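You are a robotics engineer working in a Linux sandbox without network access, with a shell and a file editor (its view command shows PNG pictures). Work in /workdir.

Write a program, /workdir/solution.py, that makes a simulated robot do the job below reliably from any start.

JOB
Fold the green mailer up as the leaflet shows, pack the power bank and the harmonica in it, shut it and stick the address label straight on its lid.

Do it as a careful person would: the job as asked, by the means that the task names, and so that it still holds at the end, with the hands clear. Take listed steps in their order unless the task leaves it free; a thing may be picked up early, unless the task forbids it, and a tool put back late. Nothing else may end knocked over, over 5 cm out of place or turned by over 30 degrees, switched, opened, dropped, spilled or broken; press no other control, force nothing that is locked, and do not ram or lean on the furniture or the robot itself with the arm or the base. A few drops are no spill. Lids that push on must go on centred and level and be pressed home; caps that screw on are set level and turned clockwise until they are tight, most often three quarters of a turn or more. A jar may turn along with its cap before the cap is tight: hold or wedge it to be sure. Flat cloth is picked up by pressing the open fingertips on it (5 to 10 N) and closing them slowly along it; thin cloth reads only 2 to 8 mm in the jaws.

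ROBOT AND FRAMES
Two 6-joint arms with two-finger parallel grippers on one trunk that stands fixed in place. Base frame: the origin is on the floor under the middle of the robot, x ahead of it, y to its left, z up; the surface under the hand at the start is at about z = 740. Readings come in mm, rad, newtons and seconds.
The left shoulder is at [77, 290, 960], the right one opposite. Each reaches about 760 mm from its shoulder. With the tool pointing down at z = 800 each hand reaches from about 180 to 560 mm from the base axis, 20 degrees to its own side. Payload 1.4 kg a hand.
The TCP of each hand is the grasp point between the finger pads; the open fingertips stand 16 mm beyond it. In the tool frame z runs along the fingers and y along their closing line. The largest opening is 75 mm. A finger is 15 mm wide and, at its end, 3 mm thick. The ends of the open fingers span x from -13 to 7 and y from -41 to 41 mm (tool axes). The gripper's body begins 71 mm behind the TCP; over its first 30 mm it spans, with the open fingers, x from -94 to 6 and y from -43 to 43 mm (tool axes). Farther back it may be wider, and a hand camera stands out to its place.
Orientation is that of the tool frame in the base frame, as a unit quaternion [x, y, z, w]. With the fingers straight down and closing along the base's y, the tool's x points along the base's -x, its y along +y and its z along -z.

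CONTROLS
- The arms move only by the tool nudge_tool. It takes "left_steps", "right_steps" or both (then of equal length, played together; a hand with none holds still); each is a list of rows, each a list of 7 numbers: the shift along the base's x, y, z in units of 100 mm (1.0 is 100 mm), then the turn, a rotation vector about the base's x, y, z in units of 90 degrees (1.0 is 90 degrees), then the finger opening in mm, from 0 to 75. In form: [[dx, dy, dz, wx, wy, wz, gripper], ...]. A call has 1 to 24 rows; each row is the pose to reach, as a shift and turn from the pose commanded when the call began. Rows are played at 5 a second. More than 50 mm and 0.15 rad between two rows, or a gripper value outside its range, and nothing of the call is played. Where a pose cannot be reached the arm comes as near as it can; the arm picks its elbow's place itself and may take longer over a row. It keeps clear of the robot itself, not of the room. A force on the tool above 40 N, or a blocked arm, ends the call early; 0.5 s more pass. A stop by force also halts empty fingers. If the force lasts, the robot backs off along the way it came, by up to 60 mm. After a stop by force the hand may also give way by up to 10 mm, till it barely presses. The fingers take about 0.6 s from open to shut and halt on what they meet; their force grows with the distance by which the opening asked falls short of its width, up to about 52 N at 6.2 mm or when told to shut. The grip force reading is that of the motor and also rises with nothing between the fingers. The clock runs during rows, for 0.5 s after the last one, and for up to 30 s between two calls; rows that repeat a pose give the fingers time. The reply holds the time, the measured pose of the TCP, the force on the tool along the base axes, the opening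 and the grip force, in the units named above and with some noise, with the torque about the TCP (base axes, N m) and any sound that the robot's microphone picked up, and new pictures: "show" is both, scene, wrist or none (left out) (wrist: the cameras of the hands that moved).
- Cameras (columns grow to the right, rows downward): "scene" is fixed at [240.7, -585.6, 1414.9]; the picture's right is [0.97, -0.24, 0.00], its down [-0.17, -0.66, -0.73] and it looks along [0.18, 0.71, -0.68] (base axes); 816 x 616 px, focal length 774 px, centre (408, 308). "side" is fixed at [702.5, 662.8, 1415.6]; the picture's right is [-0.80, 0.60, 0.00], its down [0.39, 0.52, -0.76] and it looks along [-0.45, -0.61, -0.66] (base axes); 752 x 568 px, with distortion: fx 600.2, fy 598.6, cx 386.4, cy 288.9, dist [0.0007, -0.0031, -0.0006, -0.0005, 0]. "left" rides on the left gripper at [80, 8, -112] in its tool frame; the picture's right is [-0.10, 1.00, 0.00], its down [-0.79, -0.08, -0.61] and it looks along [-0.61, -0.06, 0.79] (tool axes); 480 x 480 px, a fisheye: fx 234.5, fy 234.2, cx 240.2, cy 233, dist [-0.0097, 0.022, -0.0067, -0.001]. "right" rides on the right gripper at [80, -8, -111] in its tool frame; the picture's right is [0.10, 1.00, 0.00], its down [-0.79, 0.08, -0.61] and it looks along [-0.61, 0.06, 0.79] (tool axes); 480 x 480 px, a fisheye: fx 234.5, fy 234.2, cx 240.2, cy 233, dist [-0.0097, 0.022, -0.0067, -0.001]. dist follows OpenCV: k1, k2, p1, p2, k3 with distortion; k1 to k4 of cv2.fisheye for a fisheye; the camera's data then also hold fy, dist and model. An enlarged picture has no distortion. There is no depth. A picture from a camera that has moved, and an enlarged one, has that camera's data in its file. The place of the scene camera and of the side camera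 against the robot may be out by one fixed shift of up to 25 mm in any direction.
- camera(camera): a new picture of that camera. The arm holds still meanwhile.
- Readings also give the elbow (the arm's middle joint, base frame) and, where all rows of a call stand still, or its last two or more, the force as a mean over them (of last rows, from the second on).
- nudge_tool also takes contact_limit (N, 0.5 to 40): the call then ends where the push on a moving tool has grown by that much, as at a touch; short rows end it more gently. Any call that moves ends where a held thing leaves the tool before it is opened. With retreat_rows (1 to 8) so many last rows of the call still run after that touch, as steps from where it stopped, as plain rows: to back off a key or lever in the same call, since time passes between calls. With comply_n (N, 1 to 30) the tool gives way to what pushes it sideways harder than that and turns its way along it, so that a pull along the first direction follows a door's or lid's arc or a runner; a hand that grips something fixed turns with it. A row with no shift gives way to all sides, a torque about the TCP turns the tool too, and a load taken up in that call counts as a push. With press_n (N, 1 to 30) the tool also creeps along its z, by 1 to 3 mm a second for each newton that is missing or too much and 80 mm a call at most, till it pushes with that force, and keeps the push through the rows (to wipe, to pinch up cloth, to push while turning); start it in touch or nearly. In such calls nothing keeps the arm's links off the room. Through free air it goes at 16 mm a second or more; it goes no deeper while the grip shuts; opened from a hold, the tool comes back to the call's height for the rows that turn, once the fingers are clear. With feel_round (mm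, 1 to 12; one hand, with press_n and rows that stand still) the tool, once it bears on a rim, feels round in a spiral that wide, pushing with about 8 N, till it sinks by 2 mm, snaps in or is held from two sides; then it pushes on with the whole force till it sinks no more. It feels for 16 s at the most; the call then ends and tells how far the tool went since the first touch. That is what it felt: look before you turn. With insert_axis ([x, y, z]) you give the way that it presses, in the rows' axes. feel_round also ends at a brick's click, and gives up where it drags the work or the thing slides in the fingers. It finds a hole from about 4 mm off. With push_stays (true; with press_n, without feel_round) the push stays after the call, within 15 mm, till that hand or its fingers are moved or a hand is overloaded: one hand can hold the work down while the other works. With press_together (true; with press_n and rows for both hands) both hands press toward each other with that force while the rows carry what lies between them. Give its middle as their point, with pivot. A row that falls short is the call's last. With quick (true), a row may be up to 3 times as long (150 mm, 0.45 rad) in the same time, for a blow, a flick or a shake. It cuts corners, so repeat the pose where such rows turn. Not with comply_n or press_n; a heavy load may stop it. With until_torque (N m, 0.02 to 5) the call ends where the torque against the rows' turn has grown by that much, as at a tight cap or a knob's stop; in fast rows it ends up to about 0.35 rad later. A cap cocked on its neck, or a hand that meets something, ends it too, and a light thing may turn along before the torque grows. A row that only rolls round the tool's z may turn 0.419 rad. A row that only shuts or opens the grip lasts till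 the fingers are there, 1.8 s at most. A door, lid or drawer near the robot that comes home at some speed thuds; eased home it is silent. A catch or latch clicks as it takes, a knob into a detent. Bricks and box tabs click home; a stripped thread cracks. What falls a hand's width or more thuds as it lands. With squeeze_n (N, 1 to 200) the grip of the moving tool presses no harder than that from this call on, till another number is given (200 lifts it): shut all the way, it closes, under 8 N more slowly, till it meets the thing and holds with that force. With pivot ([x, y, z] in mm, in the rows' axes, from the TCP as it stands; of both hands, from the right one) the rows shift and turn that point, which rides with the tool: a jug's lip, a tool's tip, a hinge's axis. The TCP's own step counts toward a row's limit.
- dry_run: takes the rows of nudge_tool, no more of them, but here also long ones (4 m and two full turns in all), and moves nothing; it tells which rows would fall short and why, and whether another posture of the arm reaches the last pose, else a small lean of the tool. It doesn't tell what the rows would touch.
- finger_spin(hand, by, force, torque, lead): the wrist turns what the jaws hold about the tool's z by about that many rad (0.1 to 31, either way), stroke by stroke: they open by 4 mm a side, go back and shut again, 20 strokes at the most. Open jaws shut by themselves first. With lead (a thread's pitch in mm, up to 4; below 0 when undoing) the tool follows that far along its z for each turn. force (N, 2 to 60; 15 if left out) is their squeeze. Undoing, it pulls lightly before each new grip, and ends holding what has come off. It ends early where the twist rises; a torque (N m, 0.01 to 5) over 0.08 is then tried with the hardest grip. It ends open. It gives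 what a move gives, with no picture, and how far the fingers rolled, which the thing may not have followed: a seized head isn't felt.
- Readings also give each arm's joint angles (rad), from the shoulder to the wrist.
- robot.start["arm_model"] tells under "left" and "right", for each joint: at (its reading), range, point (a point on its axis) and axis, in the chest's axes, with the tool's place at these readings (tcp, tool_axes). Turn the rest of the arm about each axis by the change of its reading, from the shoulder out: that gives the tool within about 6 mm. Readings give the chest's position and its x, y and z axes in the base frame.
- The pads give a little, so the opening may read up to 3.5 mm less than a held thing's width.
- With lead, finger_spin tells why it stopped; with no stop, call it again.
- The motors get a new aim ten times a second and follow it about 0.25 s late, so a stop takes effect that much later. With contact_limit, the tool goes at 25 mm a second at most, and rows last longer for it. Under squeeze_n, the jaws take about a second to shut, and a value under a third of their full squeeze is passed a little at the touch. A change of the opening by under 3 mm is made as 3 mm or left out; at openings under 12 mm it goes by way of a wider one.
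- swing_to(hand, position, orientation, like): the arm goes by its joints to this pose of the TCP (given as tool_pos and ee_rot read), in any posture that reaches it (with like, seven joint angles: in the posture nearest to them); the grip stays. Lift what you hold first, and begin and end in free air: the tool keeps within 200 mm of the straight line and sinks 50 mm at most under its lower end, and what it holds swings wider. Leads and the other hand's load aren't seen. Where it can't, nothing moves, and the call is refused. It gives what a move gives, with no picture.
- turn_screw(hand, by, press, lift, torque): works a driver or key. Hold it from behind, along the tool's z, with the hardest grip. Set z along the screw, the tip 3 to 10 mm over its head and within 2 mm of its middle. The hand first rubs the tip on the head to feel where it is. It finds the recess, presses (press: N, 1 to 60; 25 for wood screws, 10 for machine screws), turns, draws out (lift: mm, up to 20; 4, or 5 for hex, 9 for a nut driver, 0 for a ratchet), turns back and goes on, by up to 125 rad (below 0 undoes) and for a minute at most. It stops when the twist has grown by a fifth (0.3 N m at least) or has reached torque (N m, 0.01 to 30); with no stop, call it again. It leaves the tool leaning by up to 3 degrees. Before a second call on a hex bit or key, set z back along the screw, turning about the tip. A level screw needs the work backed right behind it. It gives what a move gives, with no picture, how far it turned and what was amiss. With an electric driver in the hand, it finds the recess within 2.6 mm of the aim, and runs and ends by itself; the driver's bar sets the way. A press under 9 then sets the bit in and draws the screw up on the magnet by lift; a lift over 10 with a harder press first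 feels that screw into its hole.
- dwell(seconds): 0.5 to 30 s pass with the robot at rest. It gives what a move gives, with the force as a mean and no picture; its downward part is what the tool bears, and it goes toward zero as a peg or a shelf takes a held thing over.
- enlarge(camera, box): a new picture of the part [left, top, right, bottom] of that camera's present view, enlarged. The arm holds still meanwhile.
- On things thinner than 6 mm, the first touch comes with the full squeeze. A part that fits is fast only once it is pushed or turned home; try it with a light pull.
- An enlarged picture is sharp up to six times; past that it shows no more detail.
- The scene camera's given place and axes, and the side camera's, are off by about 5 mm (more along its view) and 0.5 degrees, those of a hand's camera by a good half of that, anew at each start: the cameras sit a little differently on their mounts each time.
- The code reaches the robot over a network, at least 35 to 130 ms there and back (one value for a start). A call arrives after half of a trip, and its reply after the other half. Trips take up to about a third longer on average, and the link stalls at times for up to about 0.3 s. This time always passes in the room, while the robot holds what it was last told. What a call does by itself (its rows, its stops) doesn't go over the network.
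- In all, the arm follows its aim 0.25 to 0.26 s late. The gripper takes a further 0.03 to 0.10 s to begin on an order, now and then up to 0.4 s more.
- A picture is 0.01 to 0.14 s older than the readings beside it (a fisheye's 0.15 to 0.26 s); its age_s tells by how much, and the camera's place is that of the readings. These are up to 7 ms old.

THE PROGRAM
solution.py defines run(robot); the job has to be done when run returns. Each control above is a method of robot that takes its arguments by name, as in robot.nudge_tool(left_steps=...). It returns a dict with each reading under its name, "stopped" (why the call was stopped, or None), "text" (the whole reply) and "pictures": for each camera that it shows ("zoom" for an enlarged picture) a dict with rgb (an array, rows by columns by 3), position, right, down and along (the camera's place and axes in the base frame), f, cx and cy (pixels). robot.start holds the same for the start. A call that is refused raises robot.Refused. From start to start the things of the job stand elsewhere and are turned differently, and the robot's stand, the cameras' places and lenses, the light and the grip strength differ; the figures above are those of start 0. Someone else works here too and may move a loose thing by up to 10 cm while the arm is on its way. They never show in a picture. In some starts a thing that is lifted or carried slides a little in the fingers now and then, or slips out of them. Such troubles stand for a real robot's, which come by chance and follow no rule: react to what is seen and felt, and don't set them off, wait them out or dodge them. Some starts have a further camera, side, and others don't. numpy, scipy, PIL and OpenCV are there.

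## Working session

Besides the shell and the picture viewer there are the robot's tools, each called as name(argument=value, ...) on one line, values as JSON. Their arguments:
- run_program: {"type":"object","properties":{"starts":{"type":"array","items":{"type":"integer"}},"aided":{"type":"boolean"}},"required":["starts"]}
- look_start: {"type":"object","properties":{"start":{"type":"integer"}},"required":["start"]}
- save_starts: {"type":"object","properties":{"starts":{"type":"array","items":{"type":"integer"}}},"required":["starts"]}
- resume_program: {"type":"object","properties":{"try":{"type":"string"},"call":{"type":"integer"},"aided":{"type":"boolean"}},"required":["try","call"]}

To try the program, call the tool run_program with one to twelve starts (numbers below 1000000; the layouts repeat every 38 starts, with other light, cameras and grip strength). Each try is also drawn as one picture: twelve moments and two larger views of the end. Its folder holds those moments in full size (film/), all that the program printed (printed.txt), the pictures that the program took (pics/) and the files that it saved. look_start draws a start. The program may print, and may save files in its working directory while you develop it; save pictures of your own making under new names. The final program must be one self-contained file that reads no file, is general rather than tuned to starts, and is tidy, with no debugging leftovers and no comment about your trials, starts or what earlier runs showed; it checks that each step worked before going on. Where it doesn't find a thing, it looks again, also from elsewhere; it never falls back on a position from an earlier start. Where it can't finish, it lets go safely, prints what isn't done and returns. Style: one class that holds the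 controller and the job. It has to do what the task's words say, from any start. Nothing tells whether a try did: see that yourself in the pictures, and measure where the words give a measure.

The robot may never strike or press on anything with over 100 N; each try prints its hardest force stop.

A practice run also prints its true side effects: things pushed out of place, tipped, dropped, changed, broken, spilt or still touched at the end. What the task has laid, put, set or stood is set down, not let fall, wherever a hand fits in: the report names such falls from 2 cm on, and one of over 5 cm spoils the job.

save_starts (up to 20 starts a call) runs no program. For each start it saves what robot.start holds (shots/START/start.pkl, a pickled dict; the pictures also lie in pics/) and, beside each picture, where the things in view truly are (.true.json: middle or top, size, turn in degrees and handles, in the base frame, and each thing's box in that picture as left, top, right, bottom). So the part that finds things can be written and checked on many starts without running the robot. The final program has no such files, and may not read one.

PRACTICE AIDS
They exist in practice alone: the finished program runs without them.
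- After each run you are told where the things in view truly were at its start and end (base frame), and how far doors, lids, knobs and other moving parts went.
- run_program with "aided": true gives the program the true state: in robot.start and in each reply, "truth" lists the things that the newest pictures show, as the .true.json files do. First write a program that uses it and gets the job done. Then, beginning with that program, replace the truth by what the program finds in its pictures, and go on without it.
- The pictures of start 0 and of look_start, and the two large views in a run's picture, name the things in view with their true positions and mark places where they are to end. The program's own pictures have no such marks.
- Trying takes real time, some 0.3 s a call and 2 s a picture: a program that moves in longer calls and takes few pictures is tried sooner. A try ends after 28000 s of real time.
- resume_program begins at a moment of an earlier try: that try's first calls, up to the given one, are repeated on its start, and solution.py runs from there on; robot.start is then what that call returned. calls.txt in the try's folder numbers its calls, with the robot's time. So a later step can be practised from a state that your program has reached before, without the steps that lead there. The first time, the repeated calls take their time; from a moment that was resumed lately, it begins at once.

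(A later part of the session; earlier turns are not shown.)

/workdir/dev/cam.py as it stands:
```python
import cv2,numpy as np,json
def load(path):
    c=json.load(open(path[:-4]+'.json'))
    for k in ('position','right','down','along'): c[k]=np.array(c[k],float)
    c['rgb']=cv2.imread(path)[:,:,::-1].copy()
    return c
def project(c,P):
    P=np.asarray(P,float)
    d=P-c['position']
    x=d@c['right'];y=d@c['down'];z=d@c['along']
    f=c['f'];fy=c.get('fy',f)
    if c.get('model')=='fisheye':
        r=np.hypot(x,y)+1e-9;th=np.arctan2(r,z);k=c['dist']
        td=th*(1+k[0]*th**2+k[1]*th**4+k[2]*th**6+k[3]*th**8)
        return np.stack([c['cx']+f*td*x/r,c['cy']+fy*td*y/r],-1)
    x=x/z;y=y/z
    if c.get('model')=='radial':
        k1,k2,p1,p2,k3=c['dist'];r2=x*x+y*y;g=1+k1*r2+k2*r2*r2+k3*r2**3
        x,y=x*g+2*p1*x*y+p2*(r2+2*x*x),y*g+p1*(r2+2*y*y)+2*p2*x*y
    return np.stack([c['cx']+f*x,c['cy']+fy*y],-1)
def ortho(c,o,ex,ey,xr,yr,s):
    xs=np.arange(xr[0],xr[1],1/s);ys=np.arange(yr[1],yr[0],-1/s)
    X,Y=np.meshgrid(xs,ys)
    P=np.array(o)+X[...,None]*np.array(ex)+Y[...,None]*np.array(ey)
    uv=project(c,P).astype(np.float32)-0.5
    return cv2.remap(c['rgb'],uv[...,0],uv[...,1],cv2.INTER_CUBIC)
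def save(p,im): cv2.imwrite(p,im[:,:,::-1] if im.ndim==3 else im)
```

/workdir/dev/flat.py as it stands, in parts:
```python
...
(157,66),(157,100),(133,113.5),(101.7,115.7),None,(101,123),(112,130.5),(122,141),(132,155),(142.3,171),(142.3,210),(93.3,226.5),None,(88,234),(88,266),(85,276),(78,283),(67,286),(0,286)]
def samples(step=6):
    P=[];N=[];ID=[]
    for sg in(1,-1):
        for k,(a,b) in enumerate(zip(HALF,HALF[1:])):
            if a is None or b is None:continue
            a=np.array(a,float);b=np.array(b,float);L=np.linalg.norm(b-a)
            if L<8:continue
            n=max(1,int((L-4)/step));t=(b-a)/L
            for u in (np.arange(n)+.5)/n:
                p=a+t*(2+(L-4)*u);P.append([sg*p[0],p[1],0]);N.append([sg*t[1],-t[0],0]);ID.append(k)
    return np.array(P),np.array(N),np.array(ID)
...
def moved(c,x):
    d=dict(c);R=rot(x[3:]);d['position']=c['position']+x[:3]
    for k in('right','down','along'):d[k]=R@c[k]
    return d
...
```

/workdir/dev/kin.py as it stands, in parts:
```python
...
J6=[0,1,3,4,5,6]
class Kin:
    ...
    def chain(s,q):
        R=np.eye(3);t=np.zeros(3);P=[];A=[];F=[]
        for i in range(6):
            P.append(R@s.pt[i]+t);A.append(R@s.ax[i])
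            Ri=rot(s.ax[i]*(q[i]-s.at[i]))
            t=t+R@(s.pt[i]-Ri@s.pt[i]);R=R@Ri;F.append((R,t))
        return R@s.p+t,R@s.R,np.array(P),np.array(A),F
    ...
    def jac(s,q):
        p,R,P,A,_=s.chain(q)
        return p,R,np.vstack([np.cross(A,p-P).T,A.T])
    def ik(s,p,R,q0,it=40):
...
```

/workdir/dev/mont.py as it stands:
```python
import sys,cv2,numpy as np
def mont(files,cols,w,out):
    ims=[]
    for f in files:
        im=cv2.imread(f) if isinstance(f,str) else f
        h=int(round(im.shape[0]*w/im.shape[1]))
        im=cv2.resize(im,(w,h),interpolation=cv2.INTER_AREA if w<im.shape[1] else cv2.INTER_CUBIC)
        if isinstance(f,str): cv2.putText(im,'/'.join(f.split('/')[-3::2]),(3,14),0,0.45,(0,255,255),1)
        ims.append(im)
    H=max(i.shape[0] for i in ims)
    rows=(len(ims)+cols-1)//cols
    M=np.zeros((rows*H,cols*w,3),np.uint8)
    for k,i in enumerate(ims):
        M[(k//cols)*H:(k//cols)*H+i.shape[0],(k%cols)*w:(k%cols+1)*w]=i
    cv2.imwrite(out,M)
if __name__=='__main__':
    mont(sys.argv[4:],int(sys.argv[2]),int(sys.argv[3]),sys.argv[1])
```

```bash
cd /workdir/dev; python3 - <<'E'
s=open('flat.py').read()
a=s.index('HALF=');b=s.index('def samples')
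s=s[:a]+'''HALF=[(0,-107.5),(5,-108.7),(8.7,-112.5),(10,-117.8),(101.7,-117.8),(101.7,-116),(132,-113.6),(156.2,-99.7),(156.2,-66),None,
(163,-61),(163,-57.2),(226.1,-53.7),(226.1,-42),None,(226.1,-20),(226.1,20),None,(226.1,42),(226.1,53.7),(163,57.2),(163,61),None,
(156.2,66),(156.2,99.7),(132,113.6),(101.7,116),None,(101,122.7),(112.6,129.8),(123.2,140),(133.4,154.2),(142.1,170.5),(142.1,209.8),(93.3,227.4),None,(88,234),(88,266),(84.3,275.7),(78,282.6),(67,286.3),(0,286.2)]
'''+s[b:]
open('flat.py','w').write(s)
E
python3 t5.py >/dev/null
cat > t6.py <<'E'
import pickle,numpy as np
from flat import *;from kin import *;from cam import *
np.set_printoptions(suppress=True,linewidth=200,precision=2,floatmode='fixed')
data=pickle.load(open('fits007.pkl','rb'))
def campose(c): return c['position'],Rot.from_matrix(np.stack([c['right'],c['down'],c['along']],1)).as_matrix()
for run in('007_start28','007_start22'):
    st,log=pickle.load(open(f'../runs/{run}/log.pkl','rb'))
    for h in('left','right'):
        K=Kin(st,h)
        p0=np.array(st[h+'_tool_pos']);R0=Rot.from_quat(st[h+'_ee_rot']).as_matrix()
        cp,cR=campose(st['pictures'][h]);mp=R0.T@(cp-p0);mR=R0.T@cR
        T=[];E=[]
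        for d in data:
            if d['run']!=run or d['h']!=h:continue
            L=log[d['k']];q=np.array(L[h+'_joint angles'])[J6];qp=np.array(log[d['k']-1][h+'_joint angles'])[J6]
            cp,cR=campose(moved(d['c'],d['x']));R=cR@mR.T;qt=K.ik(cp-R@mp,R,q)[0]
            J=K.jac(q)[2];tau=J.T@np.r_[np.array(L[h+'_contact_force'])/1000,np.array(L[h+'_ft_torque'])]*1
            tau=(J[:3].T@np.array(L[h+'_contact_force']))/1000+J[3:].T@np.array(L[h+'_ft_torque'])
            T.append(tau);E.append(L['qc']-q)
            if run=='007_start28' and h=='left':print(np.degrees(q-qp).round(0).astype(int),np.degrees(L['qc']-q),tau,np.degrees(qt-q))
        T=np.array(T);E=np.array(E)
        print(run,h,'kp',[np.polyfit(E[:,j],T[:,j],1).round(2) for j in range(6)], 'absE',np.degrees(np.median(abs(E),0)))
E
python3 t6.py
```

```text
[ -2  13   1 -13  10 -10] [-0.25  1.11  0.91 -1.56  1.34 -0.89] [ 0.20 -0.50 -0.00  0.40 -0.19  0.16] [ 2.22 -2.76  4.94 -6.32  1.40  0.18]
[ 2  0  1 -8  4  0] [ 0.31  0.67  0.79 -1.21  1.22 -0.09] [-0.09 -1.12 -1.39 -0.57  0.04 -0.06] [ 1.99 -2.40  4.26 -5.60  1.84 -0.03]
[-1  1  0 -1 -4 -2] [-0.19  1.49 -0.38 -1.27 -0.97 -0.64] [ 0.31 -0.10  1.21  1.23 -0.03  0.16] [ 2.25 -2.67  4.79 -6.40  2.16 -0.02]
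[-1  0  0 -2  0  4] [-0.46  0.54  0.73 -1.36 -0.97  0.95] [ 0.65 -0.72  0.02  0.47 -0.04 -0.06] [ 2.23 -2.66  4.87 -6.39  2.11 -0.55]
[12 -3 -3  2  6 66] [ 0.40 -1.80 -1.25  1.12  1.22  1.08] [-0.30  1.98  1.47  0.31  0.02 -0.13] [ 2.30 -1.50  3.22 -5.31  2.15 -0.49]
[-3  0  0 -5  3  9] [-0.31 -1.91 -1.17 -1.07  0.96  0.89] [ 0.92  1.17  0.23 -0.23 -0.41 -0.07] [ 2.38 -1.81  3.25 -4.84  2.41 -0.67]
[ 0 -2  1  0  0  6] [ 0.26 -1.60  0.46 -0.69  0.96  0.95] [ 0.19 -0.84 -2.96 -2.18 -0.11  0.27] [ 2.23 -1.67  2.85 -4.76  2.65 -0.50]
[-1  0  0  0  0  4] [-0.34 -0.55  0.90  1.21 -1.11  0.97] [ 0.55 -0.88 -2.02 -1.46 -0.04  0.18] [ 2.52 -2.00  3.29 -5.13  2.72 -0.42]
[ 18  11 -24  33  11 -53] [ 0.24  1.82 -1.36  1.25  1.20 -0.80] [-1.44  1.22  3.26  2.65 -0.02 -0.12] [ 2.60  0.30  0.55 -3.52  1.40  1.56]
[-1  0  0  4  5 -5] [-0.31 -2.06 -0.08  1.04  1.42 -0.94] [ 0.86 -0.27 -1.57 -1.61 -0.31  0.33] [ 2.98  0.24  0.63 -3.08  1.34  1.82]
[ 3 -1  1 -5  3  8] [ 0.27 -1.94 -0.06 -1.46  1.15  0.81] [ 0.97  0.52 -0.76 -1.06 -0.46  0.08] [ 2.65  1.12 -0.58 -1.81  1.85  1.43]
[ 1 -2  0 -3  0  0] [ 0.28 -1.91  0.85 -1.34  0.38 -1.10] [ 1.28 -1.16 -3.11 -2.50 -0.06  0.29] [ 2.74  1.13 -0.75 -1.86  2.15  1.58]
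[-14 -27  58 -45 -22 -23] [-0.36 -1.65  0.97 -1.56 -1.30 -1.13] [ 0.55 -0.60 -2.47 -1.59 -0.18  0.17] [ 3.72 -1.54  1.98 -3.39  3.20  1.08]
[ 2  0  2 -2  0 -7] [ 0.40 -0.42  1.05 -1.80 -0.60 -1.03] [-0.05 -0.41 -1.12 -0.58  0.07  0.06] [ 3.62 -1.28  1.66 -3.77  3.09  1.27]
[ 4 -1  0 -7 -4  4] [ 0.24 -1.68 -0.90 -1.81 -0.87  0.99] [-0.13  1.50  1.10  0.33  0.08 -0.12] [ 3.73 -0.93  1.24 -3.63  3.85  0.48]
[ 1 -2  0 -1  0  0] [ 0.35 -1.56 -1.22 -1.36  0.34  0.46] [-0.51  1.53  0.90  0.16  0.09 -0.08] [ 3.64 -0.92  1.10 -3.57  3.71  0.47]
[-29  28 -53  57 -24 -25] [ 0.07  1.61 -1.33  1.25 -1.22 -1.20] [0.23 1.62 3.48 2.48 0.18 0.22] [ 1.81 -4.55  7.71 -8.94  1.92 -0.00]
[-3  0 -2 -1 -3  0] [-0.24 -0.93 -1.29 -1.03 -1.12  0.52] [ 0.21  1.12  1.01  0.40  0.16 -0.04] [ 1.93 -4.73  7.91 -8.39  1.97 -0.45]
[ 3  0  0  2  0 10] [0.26 1.44 0.64 0.94 0.15 0.86] [-0.25 -0.69 -0.24  0.15  0.03 -0.12] [ 1.72 -4.56  7.54 -8.83  1.53 -0.38]
[ 1  0  0  0 -1 -3] [ 0.39  1.38 -0.88  0.73 -1.06 -0.74] [0.06 1.12 2.69 2.03 0.24 0.13] [ 1.81 -4.57  7.64 -8.88  1.76  0.10]
[ 14 -13  38 -41  29 -19] [ 0.35 -1.75  0.64 -1.66  1.20 -1.07] [ 0.39 -0.01 -1.74 -1.32 -0.32 -0.04] [ 2.65 -1.88  3.21 -4.92  2.13  0.53]
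[ 4 -1  0  3 -4  4] [ 0.35 -1.74 -1.05  1.02 -1.03  0.70] [-0.34  1.51  0.95 -0.10  0.07 -0.05] [ 2.83 -1.59  3.07 -5.19  2.56  0.45]
[-2 -1 -2  5 -2 11] [-0.37 -1.74 -1.25  1.27 -1.18  1.04] [-0.10  1.08  0.59 -0.18  0.07 -0.07] [ 3.11 -1.93  3.25 -5.36  2.31  0.45]
[ 0  0  0  0 -1  5] [-0.04 -0.97 -0.76 -0.49 -1.16  0.88] [ 0.15  1.28  1.32  0.43 -0.00 -0.07] [ 2.95 -1.93  3.19 -5.42  2.40  0.31]
[-19   2 -12  25 -24 -10] [-0.19  1.33 -1.04  1.20 -1.20 -1.03] [ 0.47  0.72  2.29  1.54 -0.01  0.23] [ 2.30 -4.18  5.85 -8.02  1.70  0.31]
[ 1  0 -2  6 -8 -5] [ 0.42  0.76 -1.36  1.26 -1.14 -0.82] [0.54 0.96 2.39 1.38 0.26 0.11] [ 2.12 -4.34  6.13 -8.68  1.24  0.65]
[ 4 -1  1  2  3  1] [ 0.28 -0.63  0.86  1.06  1.01  0.87] [-0.17 -0.45 -1.40 -1.05 -0.17 -0.16] [ 2.37 -3.78  5.36 -7.88  0.72  0.49]
[0 0 0 0 0 0] [-0.04  0.24 -0.86  0.52  0.15  0.60] [ 0.29  0.45  1.47  0.89  0.04 -0.02] [ 2.73 -3.95  5.66 -8.19  1.10  0.74]
[  7  10  -8 -15  -3  42] [ 0.40  1.58 -1.35 -1.32 -0.88  1.27] [ 0.95  0.90  2.77  2.05  0.12 -0.09] [ 2.20 -3.08  5.61 -8.46  1.98  0.09]
[ 3  2  0 -3  2 -4] [ 0.49  1.43 -0.60 -1.39  1.24 -0.81] [ 0.67  0.28  1.66  1.49 -0.33  0.15] [ 2.38 -2.66  5.04 -7.89  1.87  0.62]
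[-3  3  0  1  1  1] [-0.33  1.64  0.01  1.50  0.90  0.90] [ 0.32 -0.93 -0.30  0.20 -0.38 -0.09] [ 2.43 -2.92  5.54 -8.84  1.43  0.25]
[-2  0  0  1 -1  5] [-0.37  0.27  0.71  1.26 -1.20  0.99] [ 0.32 -1.02 -1.29 -0.66 -0.22  0.02] [ 2.37 -3.07  5.86 -9.06  1.57  0.07]
007_start28 left kp [array([-24.56,   0.27]), array([-4.44,  0.27]), array([-94.95,  -0.19]), array([13.48,  0.15]), array([-6.22, -0.06]), array([-5.50,  0.05])] absE [0.31 1.52 0.89 1.26 1.11 0.89]
007_start28 right kp [array([-28.25,   0.16]), array([8.83, 0.23]), array([-122.00,    0.03]), array([11.28,  0.18]), array([-3.69, -0.04]), array([-1.47, -0.02])] absE [0.36 1.06 0.80 1.14 0.87 0.74]
007_start22 left kp [array([-29.10,   0.24]), array([1.35, 0.30]), array([-114.31,   -0.53]), array([16.93,  0.05]), array([-4.39, -0.05]), array([-6.39,  0.04])] absE [0.42 1.46 0.89 1.22 1.07 0.94]
007_start22 right kp [array([-37.67,   0.14]), array([15.03,  0.30]), array([-118.32,    0.24]), array([15.79,  0.29]), array([-2.63, -0.01]), array([ 0.19, -0.05])] absE [0.28 1.07 0.95 0.85 1.06 0.88]
```

```bash
cd /workdir/dev; cat > t7.py <<'E'
import pickle,numpy as np
from flat import *;from kin import *;from cam import *
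np.set_printoptions(suppress=True,linewidth=200,precision=2,floatmode='fixed')
data=pickle.load(open('fits007.pkl','rb'))
for run in('007_start28','007_start22'):
    st,log=pickle.load(open(f'../runs/{run}/log.pkl','rb'))
    for h in('left','right'):
        K=Kin(st,h)
        A=[];B=[];Q=[]
        # play states
        width=np.radians([.6,.4,.4,.8,1,2])
        z=np.zeros(6);qp=np.array(st[h+'_joint angles'])[J6];Z={}
        for k,L in enumerate(log):
            q=np.array(L[h+'_joint angles'])[J6];z=np.clip(z+(q-qp)/width,-1,1);qp=q;Z[k]=z.copy()
        for d in data:
            if d['run']!=run or d['h']!=h:continue
            L=log[d['k']];q=np.array(L[h+'_joint angles'])[J6]
            p,R,Pj,Aj,F=K.chain(q)
            x=d['x'];cp=d['c']['position']
            y=np.r_[x[:3]+np.cross(x[3:],p-cp),x[3:]]
            J=K.jac(q)[2]
            def tw(R,o):
                return np.block([[R,np.stack([np.cross(R[:,i],p-o) for i in range(3)],1)],[np.zeros((3,3)),R]])
            # gravity torques
            com=[((Pj[1]+Pj[2])/2,1.2,1),((Pj[2]+Pj[3])/2,1.0,2),(Pj[4],.7,3),(p+R@[-44,0,-120],.7,5)]
            tg=np.array([sum(np.cross(c-Pj[j],[0,0,-9.81*m])@Aj[j]/1000 for c,m,l in com if l>=j) for j in range(6)])
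            A.append(np.hstack([J*np.pi/180,-J*Z[d['k']]*np.pi/180,(J*tg*np.pi/180)[:,1:5],tw(np.eye(3),Pj[0])*[1,1,1,.01745,.01745,.01745],tw(R,cp)*[1,1,1,.01745,.01745,.01745]]));B.append(y);Q.append(tg)
        A=np.array(A);B=np.array(B);W=np.array([1,1,1,200,200,200])
        for name,pri in(('joint',[3]*6+[1]*6+[1]*4+[1,1,1,.01,.01,.2]+[2.5,2.5,2.5,.3,.3,.3]),('all',[3]*6+[1]*6+[1]*4+[15,15,15,2,2,2]+[2.5,2.5,2.5,.3,.3,.3])):
            M=(A*W[None,:,None]).reshape(-1,A.shape[2]);y=(B*W).ravel()
            s=np.linalg.solve(M.T@M+np.diag(1/np.array(pri)**2),M.T@y)
            r=B-A@s
            print(run,h,name,'res',r[:,:3].std(0),np.degrees(r[:,3:].std(0)))
            print('   off',s[:6],'back',s[6:12],'sag',s[12:16],'base',s[16:22],'cam',s[22:])
        print('   raw mean',B[:,:3].mean(0),np.degrees(B[:,3:].mean(0)),'sd',B[:,:3].std(0),np.degrees(B[:,3:].std(0)),'tg',np.mean(Q,0))
E
python3 t7.py
```

```text
007_start28 left joint res [1.00 1.39 1.00] [0.33 0.30 0.25]
   off [ 0.47 -2.30  1.16 -5.10  1.66 -1.72] back [0.06 0.12 0.11 0.20 0.23 0.23] sag [ 0.19 -0.05  1.15  0.17] base [-13.15  -3.94  -1.03   0.00  -0.00  -0.00] cam [ 0.31 -2.91 -0.43 -0.10 -0.30  0.12]
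007_start28 left all res [0.68 0.58 0.43] [0.15 0.14 0.16]
   off [-0.33  0.24  0.67 -5.14  0.96 -2.61] back [0.11 0.09 0.06 0.15 0.18 0.19] sag [ 0.09 -0.26  0.86  0.25] base [-23.16  -6.34   2.79   0.59  -0.80   0.15] cam [-0.71 -0.74  0.02  0.13 -0.04  0.05]
   raw mean [ -1.92 -12.92  -2.37] [-1.16 -4.81 -1.92] sd [2.61 3.48 5.18] [0.61 1.07 0.32] tg [ 0.00  9.21  4.62  0.33 -0.01  0.00]
007_start28 right joint res [0.72 0.73 0.85] [0.20 0.14 0.18]
   off [-0.16  1.86 -1.63  1.60  0.72  0.60] back [0.17 0.15 0.05 0.21 0.10 0.15] sag [-0.11  0.29 -0.04 -0.05] base [ 3.04 -2.72 -0.40 -0.00 -0.00 -0.00] cam [-3.30  0.38 -3.71  0.01 -0.38 -0.00]
007_start28 right all res [0.46 0.53 0.40] [0.13 0.09 0.08]
   off [ 0.05  0.38  0.64  2.09 -0.18  0.85] back [0.18 0.07 0.00 0.18 0.13 0.17] sag [ 0.04 -0.26  0.85  0.23] base [ 7.93 -4.25 -4.26 -0.52 -1.15  0.02] cam [-1.12 -0.60 -2.81  0.07 -0.15  0.02]
   raw mean [ 3.68 -9.93 -0.50] [-2.04  0.78 -0.72] sd [1.50 1.68 1.92] [0.37 0.38 0.23] tg [ 0.00  8.69  4.58  0.35 -0.03 -0.00]
007_start22 left joint res [0.57 0.91 0.87] [0.19 0.15 0.14]
   off [-0.39  0.82  0.88  2.66  0.08 -1.48] back [0.18 0.24 0.04 0.14 0.07 0.20] sag [ 0.02 -0.40  0.61  0.41] base [ 6.94  1.70  0.27  0.00 -0.00  0.00] cam [ 3.73  0.40 -4.80  0.09 -0.24  0.01]
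007_start22 left all res [0.46 0.46 0.47] [0.12 0.13 0.11]
   off [ 0.04  0.00  1.21  2.59 -0.38 -1.01] back [0.17 0.14 0.02 0.14 0.08 0.16] sag [ 0.05 -0.29  0.70  0.69] base [12.23  2.91 -1.65  0.25 -0.57 -0.02] cam [ 3.85  0.27 -4.85  0.12 -0.25  0.01]
   raw mean [ 0.69 11.87  3.01] [ 1.84  1.96 -1.01] sd [2.28 2.78 3.81] [0.94 0.38 0.30] tg [ 0.00  9.20  4.62  0.33 -0.01 -0.00]
007_start22 right joint res [0.68 0.72 0.60] [0.17 0.13 0.15]
   off [-0.08 -0.52  1.37 -1.71 -0.07  1.31] back [0.14 0.02 0.00 0.11 0.11 0.23] sag [ 0.05 -0.22  0.87  0.71] base [-3.05 -0.90 -0.46 -0.00 -0.00 -0.00] cam [ 4.64 -1.02 -0.59 -0.11 -0.30  0.04]
007_start22 right all res [0.49 0.60 0.38] [0.15 0.12 0.12]
   off [-0.15 -0.09  0.70 -1.06 -0.45  1.27] back [ 0.15  0.01 -0.01  0.13  0.14  0.22] sag [ 0.04 -0.28  0.96  0.31] base [-7.16 -2.79 -1.89 -0.36 -0.52 -0.07] cam [ 2.95  0.32  0.58 -0.16 -0.05 -0.00]
   raw mean [-3.73  2.73 -0.98] [ 0.94 -1.17 -1.32] sd [1.25 1.48 1.11] [0.45 0.32 0.25] tg [ 0.00  8.69  4.58  0.35 -0.03  0.00]
```

```bash
cd /workdir/dev; cat > t8.py <<'E'
import json,glob,pickle,numpy as np
from collections import defaultdict
D=defaultdict(list)
for s in range(38):
    T={}
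    for f in glob.glob(f'../shots/{s}/pics/*.true.json'):
        for t in json.load(open(f))['things']: T[t['name']]=t
    b=T['green mailer'];a=np.radians(b['yaw']);R=np.array([[np.cos(a),-np.sin(a),0],[np.sin(a),np.cos(a),0],[0,0,1]])
    for n,t in T.items():
        if 'moves' in t:
            D[n].append(np.r_[R.T@(np.array(t['pivot'])-b['centre']),R.T@(np.array(t['centre'])-b['centre']),R.T@t['axis'],t['shut_open']])
    if 'label feeder' in T:
        f=T['label feeder'];a=np.radians(f['yaw']);R=np.array([[np.cos(a),-np.sin(a),0],[np.sin(a),np.cos(a),0],[0,0,1]])
        print(R.T@(np.array(T['address label']['centre'])-f['centre']))
np.set_printoptions(suppress=True,linewidth=200,precision=1,floatmode='fixed')
for n in sorted(D): print(n[13:].ljust(18),len(D[n]),np.mean(D[n],0))
st,log=pickle.load(open('../runs/005_start0/log.pkl','rb'))
print([l for l in log[1]['text'].split('\n') if not l.startswith(('left_','right_'))])
E
python3 t8.py; cd ..;  python3 dev/mont.py view/a.png 5 390 $(for i in 13 14 15 18 23 24 27 30 31 32 33 34 16 9 36; do echo shots/$i/pics/000_scene.png; done)
```

```text
[ -0.63898459 -40.79940807  38.        ]
[ -0.70229239 -40.01883039  38.        ]
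[  0.86488732 -41.03963901  38.        ]
[  0.1830889  -41.43629422  38.        ]
back wall          29 [ 0.1 58.8  0.0  0.2 88.0  0.0  1.0 -0.0  0.0 90.0  0.0]
front wall         30 [ -0.0 -59.3   0.0  -0.0 -87.8   0.0  -1.0   0.0   0.0  90.0   0.0]
left back ear      28 [ -99.8   88.8    0.0 -125.9   86.7    0.0    0.0    1.0    0.0   90.0    0.0]
left front ear     28 [-100.0  -88.6    0.0 -126.2  -86.7    0.0    0.0    1.0    0.0   90.0    0.0]
left inner wall    24 [-168.0    0.2    0.0 -196.7    0.3    0.0    0.0    1.0    0.0   90.0    0.0]
left lid wing      14 [ -91.9  172.6    0.0 -113.3  175.5    0.0    0.0    1.0    0.0   90.0    0.0]
left outer wall    34 [-103.3    0.1    0.0 -132.5   -0.0    0.0    0.0    1.0    0.0   90.0    0.0]
left wall top      29 [-161.3    0.1    0.0 -164.8   -0.0    0.0    0.0    1.0    0.0   90.0    0.0]
lid                16 [  0.2 116.7   0.0   0.3 174.2   0.0   1.0  -0.0   0.0  90.0   0.0]
right back ear     25 [ 99.9  88.6   0.0 126.2  86.4   0.0  -0.0  -1.0   0.0  90.0   0.0]
right front ear    30 [ 99.8 -88.9   0.0 126.0 -86.8   0.0   0.0  -1.0   0.0  90.0   0.0]
right inner wall   25 [168.2  -0.0   0.0 196.7   0.0   0.0   0.0  -1.0   0.0  90.0   0.0]
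right lid wing     15 [ 92.4 172.4   0.0 113.7 175.3   0.0  -0.0  -1.0   0.0  90.0   0.0]
right outer wall   33 [103.3  -0.2   0.0 132.5  -0.2   0.0  -0.0  -1.0   0.0  90.0   0.0]
right wall top     32 [161.2  -0.2   0.0 164.9  -0.2   0.0  -0.0  -1.0   0.0  90.0   0.0]
tuck flap          11 [  0.3 231.2   0.0   0.2 257.1   0.0   1.0  -0.0   0.0  90.0   0.0]
['t: 4.2', 'left hand out of reach, approached as far as the arm can: row 5 (row 5: joint 4 at its end (1 is at the shoulder); short by 6.0 mm and 0.017 rad)', "left joints allow a turn about the tool's z of: [2.443, -1.745]", 'chest position: [-0.1, -0.1, 959.9]', 'chest axes: [[1.0, 0.0, 0.0], [0.0, 1.0, 0.0], [0.0, 0.0, 1.0]]']
```

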